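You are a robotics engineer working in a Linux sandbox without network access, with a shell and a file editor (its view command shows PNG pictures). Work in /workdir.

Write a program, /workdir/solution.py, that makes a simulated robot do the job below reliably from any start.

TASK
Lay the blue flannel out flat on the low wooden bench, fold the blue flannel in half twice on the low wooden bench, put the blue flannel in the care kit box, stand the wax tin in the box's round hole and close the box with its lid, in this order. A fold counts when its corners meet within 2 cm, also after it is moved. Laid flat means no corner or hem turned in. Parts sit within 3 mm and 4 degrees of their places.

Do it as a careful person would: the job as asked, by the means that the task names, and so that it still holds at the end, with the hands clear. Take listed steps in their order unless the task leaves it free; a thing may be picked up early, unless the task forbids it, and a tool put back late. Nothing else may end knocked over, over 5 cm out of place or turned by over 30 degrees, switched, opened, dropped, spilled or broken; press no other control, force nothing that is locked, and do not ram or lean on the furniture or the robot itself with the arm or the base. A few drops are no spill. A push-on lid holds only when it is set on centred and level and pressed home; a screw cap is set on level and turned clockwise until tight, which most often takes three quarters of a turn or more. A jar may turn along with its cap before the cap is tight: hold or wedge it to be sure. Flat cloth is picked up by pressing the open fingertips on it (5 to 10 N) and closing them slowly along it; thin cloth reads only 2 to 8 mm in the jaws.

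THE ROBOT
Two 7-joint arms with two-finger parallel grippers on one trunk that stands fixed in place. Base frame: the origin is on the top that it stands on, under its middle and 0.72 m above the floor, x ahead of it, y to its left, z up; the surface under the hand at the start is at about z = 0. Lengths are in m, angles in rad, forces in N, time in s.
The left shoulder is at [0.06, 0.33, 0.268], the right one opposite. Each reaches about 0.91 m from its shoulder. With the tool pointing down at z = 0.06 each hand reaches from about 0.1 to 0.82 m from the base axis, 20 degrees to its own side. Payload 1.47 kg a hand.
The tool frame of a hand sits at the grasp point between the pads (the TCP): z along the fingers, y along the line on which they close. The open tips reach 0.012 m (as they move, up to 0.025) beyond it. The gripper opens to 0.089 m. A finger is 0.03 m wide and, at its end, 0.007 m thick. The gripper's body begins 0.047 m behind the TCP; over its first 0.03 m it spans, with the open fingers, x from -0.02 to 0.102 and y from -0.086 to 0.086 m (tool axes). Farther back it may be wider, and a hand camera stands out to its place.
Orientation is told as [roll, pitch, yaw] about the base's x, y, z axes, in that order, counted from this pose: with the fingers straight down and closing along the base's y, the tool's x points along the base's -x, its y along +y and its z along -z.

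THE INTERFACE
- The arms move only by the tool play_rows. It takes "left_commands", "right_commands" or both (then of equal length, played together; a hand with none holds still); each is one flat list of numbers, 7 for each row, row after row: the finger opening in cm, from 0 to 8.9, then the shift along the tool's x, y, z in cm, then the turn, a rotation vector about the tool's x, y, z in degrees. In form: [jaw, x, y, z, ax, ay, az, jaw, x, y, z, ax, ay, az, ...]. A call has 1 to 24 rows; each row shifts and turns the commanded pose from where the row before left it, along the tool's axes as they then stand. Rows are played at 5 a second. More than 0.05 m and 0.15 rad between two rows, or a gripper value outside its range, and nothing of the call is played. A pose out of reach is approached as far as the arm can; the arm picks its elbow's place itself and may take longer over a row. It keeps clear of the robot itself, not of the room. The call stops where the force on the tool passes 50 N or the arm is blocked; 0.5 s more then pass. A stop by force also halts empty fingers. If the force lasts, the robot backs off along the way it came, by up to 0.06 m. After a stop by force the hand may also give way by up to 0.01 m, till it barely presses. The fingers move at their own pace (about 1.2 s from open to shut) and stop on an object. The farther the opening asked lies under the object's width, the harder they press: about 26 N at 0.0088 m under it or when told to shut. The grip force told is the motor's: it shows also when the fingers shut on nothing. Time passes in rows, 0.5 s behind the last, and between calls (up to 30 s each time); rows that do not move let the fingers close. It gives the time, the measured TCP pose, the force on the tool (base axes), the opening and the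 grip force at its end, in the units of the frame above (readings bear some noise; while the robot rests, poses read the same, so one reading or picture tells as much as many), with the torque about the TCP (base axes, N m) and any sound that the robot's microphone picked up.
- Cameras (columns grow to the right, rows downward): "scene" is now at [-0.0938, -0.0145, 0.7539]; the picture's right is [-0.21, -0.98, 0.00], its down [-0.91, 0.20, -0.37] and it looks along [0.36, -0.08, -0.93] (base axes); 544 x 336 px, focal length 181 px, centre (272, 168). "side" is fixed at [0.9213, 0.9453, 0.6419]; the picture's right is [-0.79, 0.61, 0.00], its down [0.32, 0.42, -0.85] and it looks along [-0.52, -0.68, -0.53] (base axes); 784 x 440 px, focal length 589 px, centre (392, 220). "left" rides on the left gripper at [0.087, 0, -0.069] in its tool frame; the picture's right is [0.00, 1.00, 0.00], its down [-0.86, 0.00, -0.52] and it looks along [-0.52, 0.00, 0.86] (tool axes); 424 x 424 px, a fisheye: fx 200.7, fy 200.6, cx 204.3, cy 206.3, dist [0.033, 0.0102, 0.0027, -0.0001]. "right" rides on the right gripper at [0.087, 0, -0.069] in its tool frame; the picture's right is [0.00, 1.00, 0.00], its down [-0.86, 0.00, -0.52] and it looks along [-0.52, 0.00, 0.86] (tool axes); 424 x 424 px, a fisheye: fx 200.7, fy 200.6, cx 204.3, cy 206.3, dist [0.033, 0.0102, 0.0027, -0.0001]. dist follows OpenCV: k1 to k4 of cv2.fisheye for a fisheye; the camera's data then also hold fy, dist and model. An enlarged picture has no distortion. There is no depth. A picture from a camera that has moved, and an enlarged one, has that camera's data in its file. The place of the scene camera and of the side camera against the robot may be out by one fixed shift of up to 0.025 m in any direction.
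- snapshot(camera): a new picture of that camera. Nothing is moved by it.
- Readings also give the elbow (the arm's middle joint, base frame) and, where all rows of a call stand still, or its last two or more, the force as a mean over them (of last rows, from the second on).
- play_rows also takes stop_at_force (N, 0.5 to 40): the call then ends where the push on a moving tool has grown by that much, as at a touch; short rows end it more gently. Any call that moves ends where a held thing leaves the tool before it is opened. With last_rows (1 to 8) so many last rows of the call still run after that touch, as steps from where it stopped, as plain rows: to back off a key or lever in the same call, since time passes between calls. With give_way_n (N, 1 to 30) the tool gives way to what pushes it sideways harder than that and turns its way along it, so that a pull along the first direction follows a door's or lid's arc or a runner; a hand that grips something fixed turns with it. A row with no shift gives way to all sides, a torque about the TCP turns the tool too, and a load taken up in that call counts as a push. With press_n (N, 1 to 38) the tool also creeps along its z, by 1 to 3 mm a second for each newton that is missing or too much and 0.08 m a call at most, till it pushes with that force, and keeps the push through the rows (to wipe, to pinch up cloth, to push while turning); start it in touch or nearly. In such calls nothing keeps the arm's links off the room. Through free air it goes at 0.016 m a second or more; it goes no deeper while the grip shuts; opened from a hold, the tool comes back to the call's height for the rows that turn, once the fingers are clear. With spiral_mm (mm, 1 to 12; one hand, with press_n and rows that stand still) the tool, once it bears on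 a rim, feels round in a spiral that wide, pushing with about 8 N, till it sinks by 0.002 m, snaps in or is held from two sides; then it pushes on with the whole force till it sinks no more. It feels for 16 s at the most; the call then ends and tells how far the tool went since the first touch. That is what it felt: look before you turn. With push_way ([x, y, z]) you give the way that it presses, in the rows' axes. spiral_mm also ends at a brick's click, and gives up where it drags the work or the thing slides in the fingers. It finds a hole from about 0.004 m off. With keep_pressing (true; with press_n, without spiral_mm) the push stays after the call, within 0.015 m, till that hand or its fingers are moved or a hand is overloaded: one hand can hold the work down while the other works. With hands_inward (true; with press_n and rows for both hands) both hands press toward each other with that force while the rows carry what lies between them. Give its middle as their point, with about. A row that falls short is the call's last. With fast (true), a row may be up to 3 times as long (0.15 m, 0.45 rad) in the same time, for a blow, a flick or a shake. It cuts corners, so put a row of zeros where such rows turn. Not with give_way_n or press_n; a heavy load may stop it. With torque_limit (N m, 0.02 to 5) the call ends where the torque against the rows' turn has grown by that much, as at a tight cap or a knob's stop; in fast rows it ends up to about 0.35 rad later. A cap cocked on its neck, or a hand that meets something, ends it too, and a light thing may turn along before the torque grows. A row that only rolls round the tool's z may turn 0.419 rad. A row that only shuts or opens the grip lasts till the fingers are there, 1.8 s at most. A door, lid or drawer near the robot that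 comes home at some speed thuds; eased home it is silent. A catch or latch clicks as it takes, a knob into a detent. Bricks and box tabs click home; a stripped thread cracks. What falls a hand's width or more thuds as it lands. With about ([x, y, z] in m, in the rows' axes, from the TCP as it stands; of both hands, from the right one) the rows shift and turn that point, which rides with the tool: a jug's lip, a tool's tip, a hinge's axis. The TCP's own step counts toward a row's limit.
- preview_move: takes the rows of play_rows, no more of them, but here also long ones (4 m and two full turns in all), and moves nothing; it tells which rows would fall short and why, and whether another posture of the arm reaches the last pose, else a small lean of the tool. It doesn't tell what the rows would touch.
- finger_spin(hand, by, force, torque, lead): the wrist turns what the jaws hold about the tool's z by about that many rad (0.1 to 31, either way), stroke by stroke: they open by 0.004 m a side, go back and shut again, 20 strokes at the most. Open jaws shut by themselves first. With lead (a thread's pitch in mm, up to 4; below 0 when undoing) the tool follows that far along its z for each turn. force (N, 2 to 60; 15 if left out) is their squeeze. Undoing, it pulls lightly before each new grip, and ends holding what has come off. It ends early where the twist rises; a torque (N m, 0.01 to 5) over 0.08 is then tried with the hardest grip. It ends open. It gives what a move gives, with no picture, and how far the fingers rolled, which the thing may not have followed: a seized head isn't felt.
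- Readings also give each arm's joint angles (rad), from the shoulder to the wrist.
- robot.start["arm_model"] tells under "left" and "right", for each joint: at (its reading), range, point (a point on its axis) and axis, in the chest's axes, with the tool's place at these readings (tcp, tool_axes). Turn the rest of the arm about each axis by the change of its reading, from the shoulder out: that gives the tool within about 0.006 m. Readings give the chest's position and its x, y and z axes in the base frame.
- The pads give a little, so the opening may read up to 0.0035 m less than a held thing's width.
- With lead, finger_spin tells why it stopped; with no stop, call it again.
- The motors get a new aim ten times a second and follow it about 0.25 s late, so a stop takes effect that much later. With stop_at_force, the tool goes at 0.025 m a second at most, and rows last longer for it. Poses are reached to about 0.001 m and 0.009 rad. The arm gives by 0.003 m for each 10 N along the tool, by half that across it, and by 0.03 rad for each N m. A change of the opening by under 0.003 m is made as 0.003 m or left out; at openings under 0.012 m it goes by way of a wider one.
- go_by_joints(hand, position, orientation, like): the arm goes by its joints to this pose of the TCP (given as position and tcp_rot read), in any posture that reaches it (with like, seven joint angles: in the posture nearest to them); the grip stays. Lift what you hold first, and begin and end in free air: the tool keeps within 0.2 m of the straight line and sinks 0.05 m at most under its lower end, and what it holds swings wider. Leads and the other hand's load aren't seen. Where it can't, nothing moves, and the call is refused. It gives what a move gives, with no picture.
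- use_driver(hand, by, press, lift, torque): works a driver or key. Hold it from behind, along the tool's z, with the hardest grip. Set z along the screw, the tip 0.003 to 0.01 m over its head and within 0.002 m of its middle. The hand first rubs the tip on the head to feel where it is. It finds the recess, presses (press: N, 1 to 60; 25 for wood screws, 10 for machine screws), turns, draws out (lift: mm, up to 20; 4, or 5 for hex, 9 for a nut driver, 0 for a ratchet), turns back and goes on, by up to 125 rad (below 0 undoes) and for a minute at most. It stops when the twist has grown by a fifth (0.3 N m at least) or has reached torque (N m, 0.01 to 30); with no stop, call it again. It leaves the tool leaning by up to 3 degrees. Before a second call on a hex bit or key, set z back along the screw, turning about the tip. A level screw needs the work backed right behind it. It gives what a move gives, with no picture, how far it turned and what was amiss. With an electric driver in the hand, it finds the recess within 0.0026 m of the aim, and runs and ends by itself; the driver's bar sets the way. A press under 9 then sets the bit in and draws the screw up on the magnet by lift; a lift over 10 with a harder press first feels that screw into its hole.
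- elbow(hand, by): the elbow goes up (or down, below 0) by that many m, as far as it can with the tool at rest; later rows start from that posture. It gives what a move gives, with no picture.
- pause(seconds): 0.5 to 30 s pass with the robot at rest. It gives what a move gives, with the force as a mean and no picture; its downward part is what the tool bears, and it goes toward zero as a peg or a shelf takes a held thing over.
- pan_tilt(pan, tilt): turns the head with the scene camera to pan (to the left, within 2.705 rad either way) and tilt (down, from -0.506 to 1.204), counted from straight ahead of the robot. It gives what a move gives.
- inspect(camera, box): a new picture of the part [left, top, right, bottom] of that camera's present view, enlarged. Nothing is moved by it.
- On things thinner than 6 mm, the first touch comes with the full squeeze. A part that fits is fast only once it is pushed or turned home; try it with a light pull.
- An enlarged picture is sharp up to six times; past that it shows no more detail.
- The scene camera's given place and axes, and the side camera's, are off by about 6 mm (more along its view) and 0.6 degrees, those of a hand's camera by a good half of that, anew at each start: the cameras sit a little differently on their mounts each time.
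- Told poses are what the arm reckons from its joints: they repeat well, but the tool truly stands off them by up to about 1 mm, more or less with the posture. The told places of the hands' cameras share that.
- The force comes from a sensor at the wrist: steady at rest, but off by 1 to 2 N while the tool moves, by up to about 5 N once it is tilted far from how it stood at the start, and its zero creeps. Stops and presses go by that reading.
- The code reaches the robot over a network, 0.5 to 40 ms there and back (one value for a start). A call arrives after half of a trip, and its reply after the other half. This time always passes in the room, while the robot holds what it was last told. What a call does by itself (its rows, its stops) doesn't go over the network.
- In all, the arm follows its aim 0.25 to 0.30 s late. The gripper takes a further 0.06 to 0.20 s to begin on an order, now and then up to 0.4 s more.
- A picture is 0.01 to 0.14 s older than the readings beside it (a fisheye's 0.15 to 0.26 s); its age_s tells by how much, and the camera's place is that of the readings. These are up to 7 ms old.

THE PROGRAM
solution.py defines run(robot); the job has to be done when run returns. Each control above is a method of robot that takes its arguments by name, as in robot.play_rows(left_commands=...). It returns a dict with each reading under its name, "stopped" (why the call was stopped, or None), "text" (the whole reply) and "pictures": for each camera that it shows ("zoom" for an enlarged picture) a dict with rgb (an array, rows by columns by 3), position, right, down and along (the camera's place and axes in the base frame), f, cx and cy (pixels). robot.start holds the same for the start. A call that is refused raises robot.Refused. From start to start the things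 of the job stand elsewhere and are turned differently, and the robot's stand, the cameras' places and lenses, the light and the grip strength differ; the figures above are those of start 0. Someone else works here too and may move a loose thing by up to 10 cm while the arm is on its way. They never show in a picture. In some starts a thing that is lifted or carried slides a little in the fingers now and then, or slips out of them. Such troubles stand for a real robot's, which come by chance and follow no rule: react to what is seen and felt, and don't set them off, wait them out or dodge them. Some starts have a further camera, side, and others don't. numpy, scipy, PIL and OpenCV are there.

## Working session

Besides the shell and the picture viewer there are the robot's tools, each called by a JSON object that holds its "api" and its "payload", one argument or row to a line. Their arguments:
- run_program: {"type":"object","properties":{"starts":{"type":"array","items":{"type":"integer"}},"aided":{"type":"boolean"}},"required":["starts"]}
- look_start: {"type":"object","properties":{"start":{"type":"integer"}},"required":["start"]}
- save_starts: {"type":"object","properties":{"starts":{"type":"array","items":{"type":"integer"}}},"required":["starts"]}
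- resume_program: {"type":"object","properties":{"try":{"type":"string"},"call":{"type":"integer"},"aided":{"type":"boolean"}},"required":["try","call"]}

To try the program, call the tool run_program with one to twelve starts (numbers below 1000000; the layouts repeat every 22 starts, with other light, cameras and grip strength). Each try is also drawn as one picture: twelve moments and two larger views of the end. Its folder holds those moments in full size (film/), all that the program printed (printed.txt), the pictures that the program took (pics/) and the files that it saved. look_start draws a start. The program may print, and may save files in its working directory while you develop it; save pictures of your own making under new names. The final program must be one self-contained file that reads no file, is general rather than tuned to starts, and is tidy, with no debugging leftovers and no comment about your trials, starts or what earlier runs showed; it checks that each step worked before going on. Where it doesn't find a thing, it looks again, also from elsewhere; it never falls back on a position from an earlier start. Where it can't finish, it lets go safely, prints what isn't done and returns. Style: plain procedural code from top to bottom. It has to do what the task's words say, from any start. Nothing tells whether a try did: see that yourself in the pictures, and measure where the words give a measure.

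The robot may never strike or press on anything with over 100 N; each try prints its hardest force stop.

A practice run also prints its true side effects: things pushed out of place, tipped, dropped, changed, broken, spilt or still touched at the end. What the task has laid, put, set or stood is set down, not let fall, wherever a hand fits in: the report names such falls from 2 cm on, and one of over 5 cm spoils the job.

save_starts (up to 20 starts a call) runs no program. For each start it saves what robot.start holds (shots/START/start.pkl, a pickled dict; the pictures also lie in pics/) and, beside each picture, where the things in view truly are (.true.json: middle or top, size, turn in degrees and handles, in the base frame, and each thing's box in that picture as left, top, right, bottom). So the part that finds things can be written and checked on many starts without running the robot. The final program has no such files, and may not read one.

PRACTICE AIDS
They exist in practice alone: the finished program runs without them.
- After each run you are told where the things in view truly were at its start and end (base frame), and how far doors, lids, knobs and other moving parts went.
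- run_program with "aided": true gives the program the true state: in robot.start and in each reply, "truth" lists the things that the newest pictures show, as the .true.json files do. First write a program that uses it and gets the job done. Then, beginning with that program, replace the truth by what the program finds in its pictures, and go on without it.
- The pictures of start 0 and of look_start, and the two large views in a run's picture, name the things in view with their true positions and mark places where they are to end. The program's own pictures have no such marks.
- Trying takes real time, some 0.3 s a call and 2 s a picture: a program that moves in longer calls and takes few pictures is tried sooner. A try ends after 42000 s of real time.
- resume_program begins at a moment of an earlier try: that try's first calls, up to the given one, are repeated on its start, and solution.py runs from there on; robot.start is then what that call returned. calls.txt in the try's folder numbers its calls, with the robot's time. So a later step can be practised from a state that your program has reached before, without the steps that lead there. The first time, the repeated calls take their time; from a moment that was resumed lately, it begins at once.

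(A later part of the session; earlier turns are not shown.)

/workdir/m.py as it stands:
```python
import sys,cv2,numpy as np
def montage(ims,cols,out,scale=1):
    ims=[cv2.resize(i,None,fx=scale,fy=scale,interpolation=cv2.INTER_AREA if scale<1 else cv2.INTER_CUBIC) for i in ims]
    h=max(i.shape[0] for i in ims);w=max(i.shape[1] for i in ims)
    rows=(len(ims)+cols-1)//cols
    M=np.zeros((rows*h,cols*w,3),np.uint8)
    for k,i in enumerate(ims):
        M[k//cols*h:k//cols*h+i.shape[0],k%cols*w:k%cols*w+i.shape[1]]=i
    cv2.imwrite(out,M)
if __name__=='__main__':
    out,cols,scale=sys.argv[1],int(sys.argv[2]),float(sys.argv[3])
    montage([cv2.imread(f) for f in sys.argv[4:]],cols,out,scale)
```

```bash
cd /workdir && cat src/devlog.py; diff src_059/clothact.py src/clothact.py | head -200
```

```text
import pickle, time, traceback
np.set_printoptions(precision=4, suppress=True, linewidth=200)
EVENTS = []
TAG = [""]
SIDECAM = {}
T0 = time.time()

def log(*a):
    with open("log.txt", "a") as f:
        print(f"[{ROBOT.get('clock', 0):6.1f} {time.time() - T0:5.0f}]", *a, file=f)

def note_picture(pic):
    EVENTS.append({"tag": TAG[0], "camera": pic["camera"], "position": pic["position"], "cx": pic["cx"], "clock": ROBOT["clock"], "truth": ROBOT.get("truth"),
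                   "mount": {k: v.copy() for k, v in MOUNT.items()}, "pose": {h: measured(h) for h in HANDS}})
    pickle.dump(EVENTS, open("events.pkl", "wb"))

def truth(name):
    for e in [ROBOT] + EVENTS[::-1] + [ROBOT["robot"].start]:
        for t in e.get("truth") or []:
            if t["name"] == name:
                return t

def show(tag, *hands):
    for h in hands or HANDS:
        log(tag, h, measured(h), "F", ROBOT[h + "_wrist_force"], "w", ROBOT[h + "_grip_width"], ROBOT[h + "_grasp_force"], "q", ROBOT[h + "_joint angles"])

def spy(tag, point, size=0.2):
    start = SIDECAM or ROBOT["robot"].start["pictures"]
    if "side" not in start:
        return
    TAG[0] = tag
    pic = start["side"]
    u, v = project(pic, point)
    r = size * pic["f"] / np.linalg.norm(point - pic["position"])
    box = np.clip([u - r, v - r * 0.56, u + r, v + r * 0.56], 0, [784, 440, 784, 440])
    if box[2] - box[0] > 20 and box[3] - box[1] > 10:
        picture("side", box)
    t = truth("blue flannel")
    log(tag, "true", t["own_corners"], t["top_z"], t["lies_open"])

STAT = []
V = {}

def check(name, place, share):
    t = truth({"box": "care kit box", "lid": "maple box lid", "tin": "red wax tin"}[name])
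    if t:
        log("check", name, TAG[0], "share %.2f" % share, "err mm", ((place[:2] - t["centre"][:2]) * 1000).round(1), "deg", np.degrees(wrap(place[2] - np.radians(t["yaw"]), np.pi)).round(1) * (name != "tin"),
            "z", place[3].round(4), place[4:], "true", t["centre"], t["tilt"])

def cloth_stat(shown, view):
    t = truth("blue flannel")
    text = "\n %.0fs s%s a%.2f" % (ROBOT["clock"], shown, view["area"] / SIDE**2)
    if t:
        oc = np.array(t["own_corners"])
        d = np.sort(np.linalg.norm(oc[:, None] - oc[None], axis=-1)[np.triu_indices(4, 1)])
        log("seen", shown, "true", t["own_corners"], t["lies_open"], t["top_z"])
        d = (d * 1000).round().astype(int)
        if d[0] > 240: text += " D%.0f/%.0f" % (1000 * (np.linalg.norm(oc[0] - oc[2]) - np.linalg.norm(oc[1] - oc[3])), 1000 * skew(view) * (1 if corner_name(corners_of(view)[0]) in "02" else -1))
        text += " %s o%.2f z%.0f" % (d[-1:] if d[-1] < 120 else d[:2] if d[1] < 120 else d[:4], t["lies_open"], t["top_z"] * 1000)
    STAT.append(text + ":")

def note_bite(hands):
    for hand in hands:
        show("bite", hand)
    STAT.append("/".join("%s%.1f" % (hand[0], width(hand) * 1000) for hand in hands))

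def corner_name(point):
    t = truth("blue flannel")
    if not t:
        return "?"
    d = np.linalg.norm(np.array(t["own_corners"])[:, :2] - point, axis=1)
    return str(d.argmin()) if d.min() < 0.012 else "x"

def note_corners(corners):
    log("corners", [(corner_name(c["point"]), c["point"], round(c["doubt"], 1)) for c in corners])

def note_pair(corners, first, held):
    STAT.append("pair(%s)" % " ".join(h[0] + corner_name(corners[h]["point"]) + "*" * (h == first) for h in HANDS) + "drag%.0f" % (1000 * np.linalg.norm(held[:2] - corners[first]["grip"][:2])))

def note_trouble(trouble):
    log(traceback.format_exc())
    STAT.append("!! " + str(trouble).replace("the commanded pose", "|").split("|")[0][:90])

def note_call(name):
    if name not in ("snapshot", "inspect"):
        with open("moves.txt", "a") as f:
            print("%.1f" % ROBOT["clock"], name, *[x for h in HANDS for x in (h[0], measured(h)[:4].round(3), np.round(ROBOT[h + "_joint angles"], 2), ROBOT[h + "_grip_width"], ROBOT[h + "_grasp_force"])], file=f)

def note_gather(grips, hem_hand=None):
    TAG[0] = "gathered"
    for hand in HANDS:
        show("gathered", hand); log("torque", ROBOT[hand + "_torque"])
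    picture(hem_hand or "left", (130, 200, 290, 360))
    t = truth("blue flannel")
    if t:
        a, b = grips["left"][:2], grips["right"][:2]
        oc = np.array(t["own_corners"])
        STAT.append("sym" + ",".join("%.0f" % (1000 * v) for v in cross(unit(a - b), oc[:, :2] - a)))

def note_stack(view, expected):
    if expected < 1 or not squarely(view) or view["area"] > 0.6 * SIDE**2 or "creases" not in AT:
        return
    corners = corners_of(view)
    order = np.argsort(corners @ np.sum(AT["creases"], 0))[:1 if len(AT["creases"]) == 2 else 2]
    boxed = point_gaps(AT["flannel"], footprint("box")) < 0
    for k in order:
        out = unit(unit(corners[k] - corners[k - 1]) + unit(corners[k] - corners[k - 3]))
        at = corners[k] - 0.012 * out
        yaw = best_turn("left", pose(at, 0.1, angle_of(-out), 0), 2 * np.pi)[3]
        for tag, height, ahead in (("stack above", 0.19, 0.0), ("stack aslant", 0.155, 0.11))[len(AT["creases"]) == 1:2 - boxed]:
            TAG[0] = "stack plain"
            try:
                pic = look_down(at, height, yaw, ahead=ahead)
            except Trouble:
                continue
            TAG[0] = tag
            enlarged(pic, np.c_[rectangle(at, 0, (0.06, 0.06)), np.full(4, 0.005)])

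def stack_stat(view=None):
    if view: STAT.append("L%.0f" % (1000 * side_lengths(frame_of(view)).max()))
    t = truth("blue flannel")
    if t:
        oc = np.array(t["own_corners"])
        q = 1000 * (oc[:, :2] - oc[:, :2].mean(0))
        w, c = AT["creases"][-1], AT["creases"][0]
        STAT.append(" ".join("%d(%.0f %.0f z%.0f)" % (k, -q[k] @ w, -q[k] @ c, 1000 * oc[k, 2]) for k in range(4)))

def note_view(hand, tag):
    TAG[0] = "take " + tag
    show(tag, hand)
    picture(hand, (130, 200, 290, 360))

def note_profile(tag, point):
    TAG[0] = tag + " hand"
    picture(V["hem hand"], (90, 110, 330, 350))
    t = truth("blue flannel")
    if t:
        oc, hand = np.array(t["own_corners"]), (measured("left") + measured("right")) / 2
        STAT.append("\n    %s %s" % (tag[5:], np.round(1000 * (hand[2] - oc[:, 2] if tag == "fold top" else (hand[:2] - oc[:, :2]) @ AT["creases"][-1])).astype(int)))
    spy(tag, point, 0.17)

def note_along(tag, way, first=False):
    TAG[0] = "iron " + tag
    picture(V["hem hand"], (90, 130, 330, 370))
    t = truth("blue flannel")
    if first:
        V["origin"] = measured(V["hem hand"])[:2]
    if t:
        oc = np.array(t["own_corners"])
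        STAT.append("\n    %s %s z%.0f F%.1f" % (tag, np.round(1000 * (V["origin"] - oc[:, :2]) @ way).astype(int), 1000 * t["top_z"], ROBOT[V["hem hand"] + "_wrist_force"][2]))
    if V.get("spy"):
        spy("iron side " + tag, np.r_[V["origin"], 0.01], 0.07)

def note_moves(path):
    if not V.get("steps"): return
    for p in path:
        must(move({"left": p}, step=0.02))
        TAG[0] = "draw"; picture("left", (60, 100, 360, 400))
        STAT.append("\n    z%.0f w%.1f" % (1000 * p[2], 1000 * width("left"))); stack_stat()
        spy("draw side", np.r_[p[:2] - 0.04 * AT["creases"][-1], 0.03], 0.12)
    path[:] = path[-1]

def note_side(tag):
    if not V.get("steps"): return
    TAG[0] = "draw " + tag; picture("left", (120, 190, 300, 370))
    t = truth("blue flannel")
    STAT.append("\n    %s w%.1f top%.0f" % (tag, 1000 * width("left"), 1000 * t["top_z"])); stack_stat()
273c273
<     AT["flannel"], AT["hem"], AT["creases"] = plan["centre"], -back, plan.get("creases", [])
---
>     AT.update({"flannel": plan["centre"], "hem": -back, "creases": plan.get("creases", []), "times laid": AT["times laid"] + 1})
412c412
<     corners, kind = corners_of(view), len(done) % 3
---
>     corners, kind = corners_of(view), (0, 1, 2, 1)[len(done)]
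539c539,540
<     """What a side lacks in length is curled up at the hem that the hands held, so its true middle lies toward that hem."""
---
>     """What a side lacks in length is curled up at the hem that the hands held, if they held only one, so its true middle lies
>     toward that hem. The upper half is made a little narrow at the far end, where the second fold splays it."""
542c543
<     curled = np.clip(SIDE + 0.0015 - side_lengths(corners), 0, 0.01) * (sides @ held)
---
>     curled = np.clip(SIDE + 0.0015 - side_lengths(corners), 0, 0.008) * (sides @ held) * (AT["times laid"] == 1)
550a552
>     plan["paths"]["left"][0, :2] -= 0.003 * spun(plan["way"], -plan["turn"])
576,590c578,583
< def dress(view):
<     """Strokes the top corner of the folded flannel outward, which lays it down if it stands up."""
<     corners, boxed = corners_of(view), lies_in_box(view)
<     corner = corners[(corners @ sum(AT["creases"])).argmin()]
<     out = unit(corner - corners.mean(0))
<     path = [leaned("left", pose(corner + ahead * out, FLOOR * boxed + z, angle_of(out) + np.pi / 2, 0))
<             for ahead, z in ((-0.05, 0.012), (-0.03, 0.0075), (-0.015, 0.006), (-0.006, 0.0055), (0.002, 0.0055))]
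<     path = [p for p in path if (inside(felt_outline(), rectangle(p, p[3], (0.03, 0.016))) if boxed else finger_room(p)) > 0.001]
<     if len(path) > 1:
<         path = best_turn("left", path)
<         travel({"left": changed(path[0], z=0.08)})
<         come_down({"left": path[0]})
<         move({"left": path[1:]}, step=0.005, rest=2, stop_at_force=4)
<         STAT.append("dress%d" % len(path))
<         must(move({"left": [changed(measured("left"), z=0.04), leaned("left", changed(measured("left"), z=0.1, jaw=0.04))]}))
---
> def crease_point(view, aside):
>     """A place on the last crease, so far beside its middle toward the hems; the way that the crease faces; and how far to the
>     left of its middle that place is."""
>     crease, out = edge_toward(view, AT["creases"][1])
>     left = -np.sign(left_of(out) @ AT["creases"][0]) * aside
>     return crease + left * left_of(out), out, left
593,599c586,588
< def into_box(view):
<     """Takes the folded flannel by its last crease and draws it low over the box's near wall onto the felt."""
<     locate("box")
<     crease, out = edge_toward(view, AT["creases"][1])
<     aside = -np.sign(left_of(out) @ AT["creases"][0]) * 0.015
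<     point, (felt, forward) = crease + aside * left_of(out), way_into_box()
<     grip = pose(point - 0.011 * out, 0.01, angle_of(out) + np.pi / 2, 0.042, 0.07 * out)
---
> def draw_stack(point, out, stops, way):
>     """Takes the folded flannel by its last crease and draws it through stops (place and height) till the crease faces this way."""
>     grip, turn = pose(point - 0.011 * out, 0.01, angle_of(out) + np.pi / 2, 0.042, 0.07 * out), wrap(angle_of(way) - angle_of(out))
601,604c590
<     yaw = grip[3] + wrap(angle_of(forward) - angle_of(out))
<     over = [leaned("left", pose(felt + aside * left_of(forward) + ahead * forward, z, yaw, 0))
<             for ahead, z in ((-0.17, 0.035), (-0.135, 0.07), (-0.07, 0.07), (0.01, 0.05), (0.055, 0.016))]
<     path = best_turn("left", [grip, held] + over)
---
>     path = best_turn("left", [grip, held] + [leaned("left", pose(xy, z, grip[3] + turn, 0)) for xy, z in stops])
606a593
>     note_side("scooped")
608c595
<     note_bite(["left"])
---
>     note_side("lifted")
611c598
<     if width("left") > 0.007:
---
>     if width("left") > V["jam"]:
613c600
<     AT["flannel"], AT["creases"] = felt, [spun(way, yaw - grip[3]) for way in AT["creases"]]
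---
>     AT["flannel"], AT["creases"] = stops[-1][0] - 0.055 * way, [spun(known, turn) for known in AT["creases"]]
615,616c602,618
<     note_bite(["left"])
<     leave_crease(["left"], forward, 0.02, 0.025, 0.026)
---
>     leave_crease(["left"], way, 0.02, 0.025, 0.026)
> 
> 
> def even_out(view):
>     """Lifts the folded flannel by its last crease and draws it along the bench, so that the lowest layer trails out to its length."""
>     point, out, _ = crease_point(view, V["even"])
>     far = next((far for far in (0.12, 0.1, 0.085) if clearance(rectangle(point + far * out, angle_of(out), (0.04, 0.17))) > 0), 0.07)
>     STAT.append("even%.0f far%.0f" % (1000 * V["even"], 1000 * far))
>     draw_stack(point, out, [(point + ahead * out, z) for ahead, z in ((-0.027, 0.08), (0, 0.075), (0.03, 0.04), (far - 0.02, 0.011))], out)
> 
> 
> def into_box(view):
>     """Draws the folded flannel low over the box's near wall onto the felt."""
>     locate("box")
>     (point, out, left), (felt, forward) = crease_point(view, V["box"]), way_into_box()
>     stops = ((-0.17, 0.035), (-0.135, 0.07), (-0.07, 0.07), (0.01, 0.05), (0.055, 0.016))
>     draw_stack(point, out, [(felt + left * left_of(forward) + ahead * forward, z) for ahead, z in stops], forward)
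644c646
<             if stroked and folds_shown(view) == 0:
---
>             if stroked and folds_shown(view, 0.001 * len(stroked)) == 0:
650c652
<             elif AT["hem"] is not None and view["area"] > (0.95 if stroked else 0.8) * SIDE**2 and squarely(view) and len(stroked) < 4 and failures < 2:
---
>             elif AT["hem"] is not None and view["area"] > (0.8, 0.95, 0.968, 0.968, np.inf)[len(stroked)] * SIDE**2 and squarely(view) and failures < 2:
678c680
<         stage = folds_shown(view, 0.003 * (step is dress))
---
>         stage = folds_shown(view)
682c684
<         if after > 1 and len(AT["creases"]) == 2: stack_stat()
---
>         if after > 1 and len(AT["creases"]) == 2: stack_stat(view)
697c699
<             view = advance(dress, view, 2, 2)
---
>             view = advance(even_out, view, 2, 2)
699d700
<             view = advance(dress, view, BOXED, BOXED)
```

```bash
cd /workdir && for s in 89 91 93 96 92 98 99; do echo "=== $s"; grep -n -E "seen 0|seen None|fold paths|twist|gathered|torque" runs/064_start$s/log.txt | awk '/fold paths/{c++} c<=1' | tail -9 | cut -c1-260; done
```

```text
=== 89
28:[ 184.6  1278] seen 0 true [[0.34, -0.027, 0.001], [0.553, 0.17, 0.002], [0.36, 0.384, 0.001], [0.141, 0.188, 0.001]] 0.99 0.007
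31:[ 184.6  1279] fold paths {'left': array([[ 0.4465,  0.2699,  0.007 , -2.3984,  0.    ,  0.    ,  0.045 ],
44:[ 197.4  1332] twist {'left': np.float64(-0.09830998172094613), 'right': np.float64(0.01830703400409894)}
45:[ 198.8  1347] twist {'left': np.float64(-0.05472779710559297), 'right': np.float64(0.07422840136200178)}
48:[ 208.8  1479] gathered left [ 0.4445  0.273   0.0013 -2.398   0.0018  0.0084  0.    ] F [-0.5, 1.5, 7.0] w 0.0027 6.4 q [0.173, 0.155, -0.024, 2.539, 0.01, 0.456, 0.883]
49:[ 208.8  1479] torque [-0.04, 0.06, 0.01]
50:[ 208.8  1479] gathered right [ 0.2482  0.0888  0.001  -2.402   0.0001  0.0028  0.    ] F [-0.9, 0.7, 7.3] w 0.0027 9.4 q [1.084, 0.325, 0.061, 2.286, -0.035, 0.532, 0.433]
51:[ 208.8  1479] torque [-0.03, -0.01, 0.0]
55:[ 224.9  1624] seen None true [[0.253, 0.074, 0.001], [0.459, 0.283, 0.001], [0.49, 0.273, 0.001], [0.263, 0.085, 0.003]] 0.53 0.015
=== 91
37:[ 203.6  1631] seen 0 true [[0.339, -0.002, 0.001], [0.547, 0.202, 0.002], [0.349, 0.411, 0.002], [0.136, 0.21, 0.001]] 0.98 0.007
40:[ 203.6  1632] fold paths {'left': array([[ 0.4396,  0.3001,  0.007 , -2.3667,  0.    ,  0.    ,  0.045 ],
53:[ 215.9  1687] twist {'left': np.float64(0.028580857657800985), 'right': np.float64(0.0011926318660932102)}
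54:[ 217.2  1702] twist {'left': np.float64(0.03587515105551288), 'right': np.float64(0.03647146698855943)}
57:[ 227.0  1852] gathered left [ 0.4376  0.3026  0.0083 -2.363  -0.0078 -0.0077  0.    ] F [-1.4, 1.0, 7.0] w 0.002 28.2 q [0.082, 0.101, -0.01, 2.59, 0.017, 0.442, 0.833]
58:[ 227.0  1852] torque [0.0, 0.02, 0.0]
59:[ 227.0  1852] gathered right [ 0.2468  0.1126  0.0009 -2.367   0.0042 -0.0029  0.    ] F [-0.5, 0.4, 7.1] w 0.0027 9.3 q [1.134, 0.374, 0.037, 2.21, -0.024, 0.553, 0.414]
60:[ 227.0  1852] torque [-0.02, 0.07, -0.01]
84:[ 250.6  1984] seen None true [[0.333, 0.0, 0.001], [0.548, 0.196, 0.002], [0.364, 0.405, 0.002], [0.143, 0.214, 0.001]] 0.97 0.01
=== 93
28:[ 177.2  1226] seen 0 true [[0.326, -0.06, 0.002], [0.534, 0.146, 0.002], [0.331, 0.355, 0.001], [0.119, 0.15, 0.002]] 0.98 0.006
31:[ 177.2  1227] fold paths {'left': array([[ 0.4239,  0.2429,  0.007 , -2.3585,  0.    ,  0.    ,  0.045 ],
44:[ 190.0  1280] twist {'left': np.float64(-0.0424910987859483), 'right': np.float64(0.0849821975718966)}
45:[ 191.4  1297] twist {'left': np.float64(-0.07067809089157714), 'right': np.float64(0.03543625035079089)}
48:[ 201.5  1445] gathered left [ 0.4217  0.2457  0.0018 -2.362   0.0092  0.0035  0.    ] F [-1.6, 0.1, 6.7] w 0.003 4.4 q [0.202, 0.11, 0.028, 2.604, -0.026, 0.433, 1.035]
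49:[ 201.5  1445] torque [0.06, 0.0, 0.01]
50:[ 201.5  1445] gathered right [ 0.2312  0.0521  0.001  -2.365  -0.0057 -0.0084  0.    ] F [-1.0, -0.5, 7.9] w 0.0022 23.8 q [1.129, 0.229, 0.023, 2.436, -0.033, 0.482, 0.405]
51:[ 201.5  1445] torque [0.0, 0.01, 0.0]
55:[ 217.5  1610] seen None true [[0.217, 0.057, 0.001], [0.443, 0.248, 0.001], [0.471, 0.235, 0.003], [0.228, 0.068, 0.003]] 0.54 0.015
=== 96
33:[ 223.2  1633] seen None true [[0.349, -0.015, 0.001], [0.55, 0.196, 0.002], [0.342, 0.398, 0.001], [0.148, 0.19, 0.011]] 0.99 0.011
36:[ 223.2  1634] fold paths {'left': array([[ 0.4364,  0.2899,  0.007 , -2.3343,  0.    ,  0.    ,  0.045 ],
49:[ 236.1  1698] twist {'left': np.float64(-0.026729479427588156), 'right': np.float64(0.02105331809962476)}
50:[ 237.4  1716] twist {'left': np.float64(-0.040249020453525866), 'right': np.float64(-0.08514208027136087)}
53:[ 247.5  1867] gathered left [ 0.4351  0.2924  0.0013 -2.334   0.0014  0.0014  0.    ] F [-1.7, 1.1, 7.2] w 0.0027 10.2 q [0.065, 0.124, 0.033, 2.588, -0.012, 0.431, 0.916]
54:[ 247.5  1867] torque [-0.01, 0.06, 0.01]
55:[ 247.5  1867] gathered right [ 0.2504  0.0956  0.001  -2.337   0.0015 -0.0042  0.    ] F [0.1, -0.6, 6.9] w 0.0027 6.5 q [1.08, 0.34, 0.068, 2.262, -0.049, 0.538, 0.382]
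56:[ 247.5  1867] torque [0.01, 0.08, 0.0]
60:[ 263.5  2035] seen None true [[0.249, 0.064, 0.001], [0.469, 0.261, 0.001], [0.497, 0.248, 0.001], [0.271, 0.074, 0.013]] 0.53 0.015
=== 92
24:[ 151.1  1084] seen 0 true [[0.332, -0.031, 0.001], [0.529, 0.176, 0.002], [0.334, 0.388, 0.001], [0.127, 0.178, 0.001]] 0.97 0.008
27:[ 171.1  1191] seen 0 true [[0.326, -0.031, 0.001], [0.535, 0.175, 0.002], [0.335, 0.384, 0.001], [0.121, 0.181, 0.001]] 1.0 0.007
30:[ 171.1  1192] fold paths {'left': array([[ 0.4262,  0.272 ,  0.007 , -2.3651,  0.    ,  0.    ,  0.045 ],
43:[ 183.4  1241] twist {'left': np.float64(-0.0986153241742528), 'right': np.float64(0.0636997382762173)}
44:[ 184.8  1258] twist {'left': np.float64(-0.04217424779109223), 'right': np.float64(0.0003757427910676762)}
47:[ 194.7  1411] gathered left [ 0.4243  0.2741  0.0018 -2.363   0.0015  0.0056  0.    ] F [-1.3, -1.0, 7.0] w 0.0028 5.8 q [0.082, 0.103, 0.068, 2.615, -0.017, 0.429, 0.944]
48:[ 194.7  1411] torque [0.05, 0.0, 0.0]
49:[ 194.7  1411] gathered right [ 0.2325  0.0822  0.0014 -2.373   0.0006 -0.0035  0.    ] F [-1.5, 0.4, 7.0] w 0.0028 12.1 q [0.962, 0.3, 0.206, 2.335, -0.129, 0.515, 0.503]
50:[ 194.7  1411] torque [0.04, -0.03, 0.0]
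=== 98
46:[ 170.9  1152] seen 0 true [[0.32, -0.045, 0.006], [0.539, 0.153, 0.002], [0.347, 0.375, 0.001], [0.132, 0.18, 0.001]] 0.99 0.007
49:[ 190.3  1253] seen 0 true [[0.32, -0.041, 0.007], [0.541, 0.151, 0.002], [0.35, 0.371, 0.001], [0.127, 0.181, 0.001]] 0.98 0.007
52:[ 190.3  1254] fold paths {'left': array([[ 0.4358,  0.2545,  0.007 , -2.4234,  0.    ,  0.    ,  0.045 ],
65:[ 202.3  1307] twist {'left': np.float64(-0.06390176014962701), 'right': np.float64(0.09226031631619196)}
66:[ 203.6  1322] twist {'left': np.float64(-0.09497182908706986), 'right': np.float64(-0.02537072596062349)}
69:[ 213.8  1460] gathered left [ 0.4349  0.2564  0.0012 -2.424   0.0002  0.0028  0.    ] F [0.7, -0.1, 6.1] w 0.003 4.9 q [0.173, 0.138, 0.021, 2.569, -0.009, 0.438, 0.918]
70:[ 213.8  1460] torque [-0.02, 0.04, 0.02]
71:[ 213.8  1460] gathered right [ 0.232   0.0776  0.0011 -2.419  -0.0018 -0.0056  0.    ] F [-0.4, 0.7, 5.8] w 0.0027 11.9 q [0.965, 0.29, 0.199, 2.349, -0.129, 0.511, 0.546]
72:[ 213.8  1460] torque [0.0, 0.02, 0.0]
=== 99
27:[ 175.3  1300] seen 0 true [[0.364, -0.016, 0.001], [0.57, 0.195, 0.002], [0.366, 0.402, 0.001], [0.156, 0.193, 0.001]] 0.99 0.007
30:[ 194.4  1404] seen 0 true [[0.362, -0.014, 0.001], [0.568, 0.194, 0.002], [0.364, 0.4, 0.001], [0.153, 0.193, 0.001]] 0.99 0.008
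33:[ 194.4  1406] fold paths {'left': array([[ 0.4574,  0.2894,  0.007 , -2.3574,  0.    ,  0.    ,  0.045 ],
46:[ 206.6  1460] twist {'left': np.float64(-0.1414212559272044), 'right': np.float64(0.02830109516720078)}
47:[ 208.0  1476] twist {'left': np.float64(-0.05648428246208224), 'right': np.float64(0.056602190334401566)}
50:[ 218.2  1619] gathered left [ 0.4557  0.291   0.001  -2.36    0.0021  0.0049  0.    ] F [0.6, 0.1, 5.3] w 0.0032 3.6 q [0.14, 0.178, -0.038, 2.51, 0.012, 0.459, 0.873]
51:[ 218.2  1619] torque [0.01, -0.03, -0.01]
52:[ 218.2  1619] gathered right [ 0.2647  0.0984  0.0018 -2.351   0.0014 -0.0014  0.    ] F [-0.7, 0.7, 7.2] w 0.0025 27.8 q [1.093, 0.36, 0.031, 2.229, -0.021, 0.553, 0.349]
53:[ 218.2  1619] torque [-0.01, 0.06, 0.0]
```

```bash
cd /workdir && cat seq.py; python3 seq.py gathered 6 260 064_89:180:215 064_91:200:240 064_93:170:210 064_96:220:255 064_92:170:205 064_98:185:220 064_99:190:225 064_97:185:215 064_95:165:200 064_88:165:200 064_94:275:310
```

```text
"""seq.py rundir t0 t1 tagregex cols height : montage of pictures in a time window"""
exec(open('/workdir/dev.py').read())
import re
ims=[]
for spec in sys.argv[4:]:
    d,t0,t1=spec.split(':'); d='runs/'+d.replace('_','_start')
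    for e in events(d):
        if float(t0)<=e['clock']<=float(t1) and re.fullmatch(sys.argv[1],e['tag']):
            im=cv2.imread(e['file']); im=(255*(im/255.)**0.55).astype(np.uint8) if e['tag']=='gathered' else im; H=int(sys.argv[3])
            if e['camera']=='side' and im.shape[1]>im.shape[0]*1.4: c=(im.shape[1]-int(im.shape[0]*1.4))//2; im=im[:,c:im.shape[1]-c]
            im=cv2.resize(im,(int(im.shape[1]*H/im.shape[0]),H),interpolation=cv2.INTER_AREA); ims.append(label(im,'%s %.0f %s'%(d[14:],e['clock'],e['tag'])))
n=int(sys.argv[2]); rows=[np.hstack(ims[k:k+n]) for k in range(0,len(ims),n)]; W=max(r.shape[1] for r in rows)
cv2.imwrite('/tmp/a.png',np.vstack([np.pad(r,((0,0),(0,W-r.shape[1]),(0,0))) for r in rows])); print(len(ims))
11
```

View /tmp/a.png

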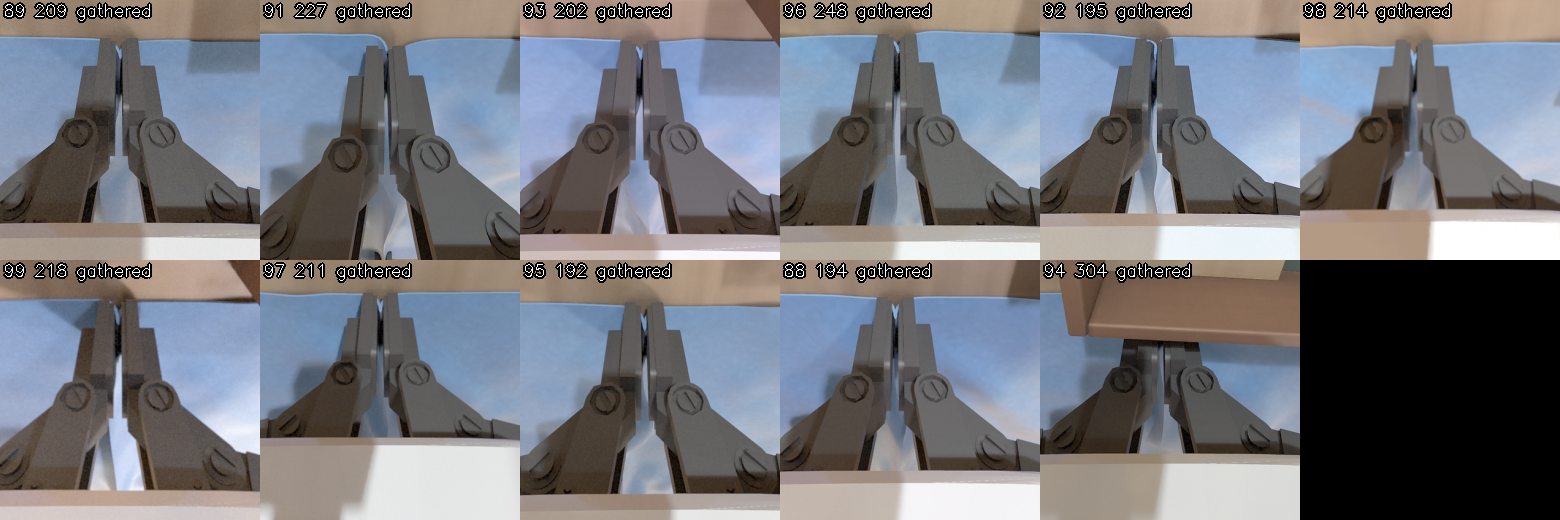

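```bash
cd /workdir; cat dev.py | head -60; sed -n 28,44p runs/064_start89/log.txt | cut -c1-200
```

```text
import glob,json,sys,pickle,os,time
from m import montage
for _f in ('head','vis','clothvis','motion','rigid','plan'):
    if os.path.exists(f'/workdir/src/{_f}.py'): exec(open(f'/workdir/src/{_f}.py').read())
np.set_printoptions(precision=4,suppress=True,linewidth=170)
def log(*a): print(*a)
def loadpic(f,camera=None):
    p=json.load(open(f.replace('.png','.json')))
    for k in('position','right','down','along'):p[k]=np.array(p[k])
    p['rgb']=cv2.imread(f)[...,::-1].copy()
    p['camera']=camera or f.split('_')[-1][:-4]
    return p
def load(i):
    s=pickle.load(open(f'/workdir/shots/{i}/start.pkl','rb'));th={}
    for f in glob.glob(f'/workdir/shots/{i}/pics/*.true.json'):
        for t in json.load(open(f))['things']: th[t['name']]=t
    for k,p in s['pictures'].items(): p['camera']=k
    return s,th
def events(d):
    ev=pickle.load(open(glob.glob(d+'/**/events.pkl',recursive=True)[0],'rb'))
    fs=[f for f in sorted(glob.glob(d+'/pics/*.png')) if not os.path.basename(f).startswith('000_')]
    fs=fs[-len(ev):] if len(fs)>len(ev) else fs
    for e,f in zip(ev,fs): e['file']=f
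    return ev
def evpic(e):
    MOUNT.update(e['mount']); return loadpic(e['file'],e['camera'])
def etruth(e,name):
    for t in e['truth'] or []:
        if t['name']==name: return t
def disp(im): return np.ascontiguousarray(np.clip(im,0,255).astype(np.uint8)[::-1,::-1,::-1])
def dpx(c,half,P,cell=0.001): return (int(round((c[1]+half-P[1])/cell-.5)),int(round((c[0]+half-P[0])/cell-.5)))
def label(im,t):
    im=np.ascontiguousarray(im); cv2.putText(im,t,(3,16),0,.55,(0,0,0),3); cv2.putText(im,t,(3,16),0,.55,(255,255,255),1); return im
[ 184.6  1278] seen 0 true [[0.34, -0.027, 0.001], [0.553, 0.17, 0.002], [0.36, 0.384, 0.001], [0.141, 0.188, 0.001]] 0.99 0.007
[ 184.6  1278] shape share 0.995 [0.289  0.2896 0.2911 0.2971] rect 0.296 0.302 gap 0.0062
[ 184.6  1279] landing [0.41 0.13] way -47 turn 0 [0.025  0.028  0.0551] 0.057
[ 184.6  1279] fold paths {'left': array([[ 0.4465,  0.2699,  0.007 , -2.3984,  0.    ,  0.    ,  0.045 ],
       [ 0.4465,  0.2699,  0.154 , -2.3984,  0.    ,  0.    ,  0.    ],
       [ 0.4307,  0.2968,  0.154 , -2.3984,  0.    ,  0.    ,  0.    ],
       [ 0.415 ,  0.3237,  0.154 , -2.3984,  0.    ,  0.    ,  0.    ],
       [ 0.4759,  0.2574,  0.11  , -2.3984,  0.0773,  0.071 ,  0.    ],
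       [ 0.5369,  0.191 ,  0.0205, -2.3984,  0.2577,  0.2368,  0.    ],
       [ 0.5538,  0.1725,  0.0095, -2.3984,  0.2577,  0.2368,  0.    ]]), 'right': array([[ 0.2482,  0.0876,  0.007 , -2.3984,  0.    ,  0.    ,  0.045 ],
       [ 0.2482,  0.0876,  0.154 , -2.3984,  0.    ,  0.    ,  0.    ],
       [ 0.2324,  0.1145,  0.154 , -2.3984,  0.    ,  0.    ,  0.    ],
       [ 0.2166,  0.1414,  0.154 , -2.3984,  0.    ,  0.    ,  0.    ],
       [ 0.2775,  0.0751,  0.11  , -2.3984,  0.0773,  0.071 ,  0.    ],
       [ 0.3386,  0.0087,  0.0205, -2.3984,  0.2577,  0.2368,  0.    ],
       [ 0.3555, -0.0097,  0.0095, -2.3984,  0.2577,  0.2368,  0.    ]])} 0.0922106293631953
[ 197.4  1332] twist {'left': np.float64(-0.09830998172094613), 'right': np.float64(0.01830703400409894)}
```

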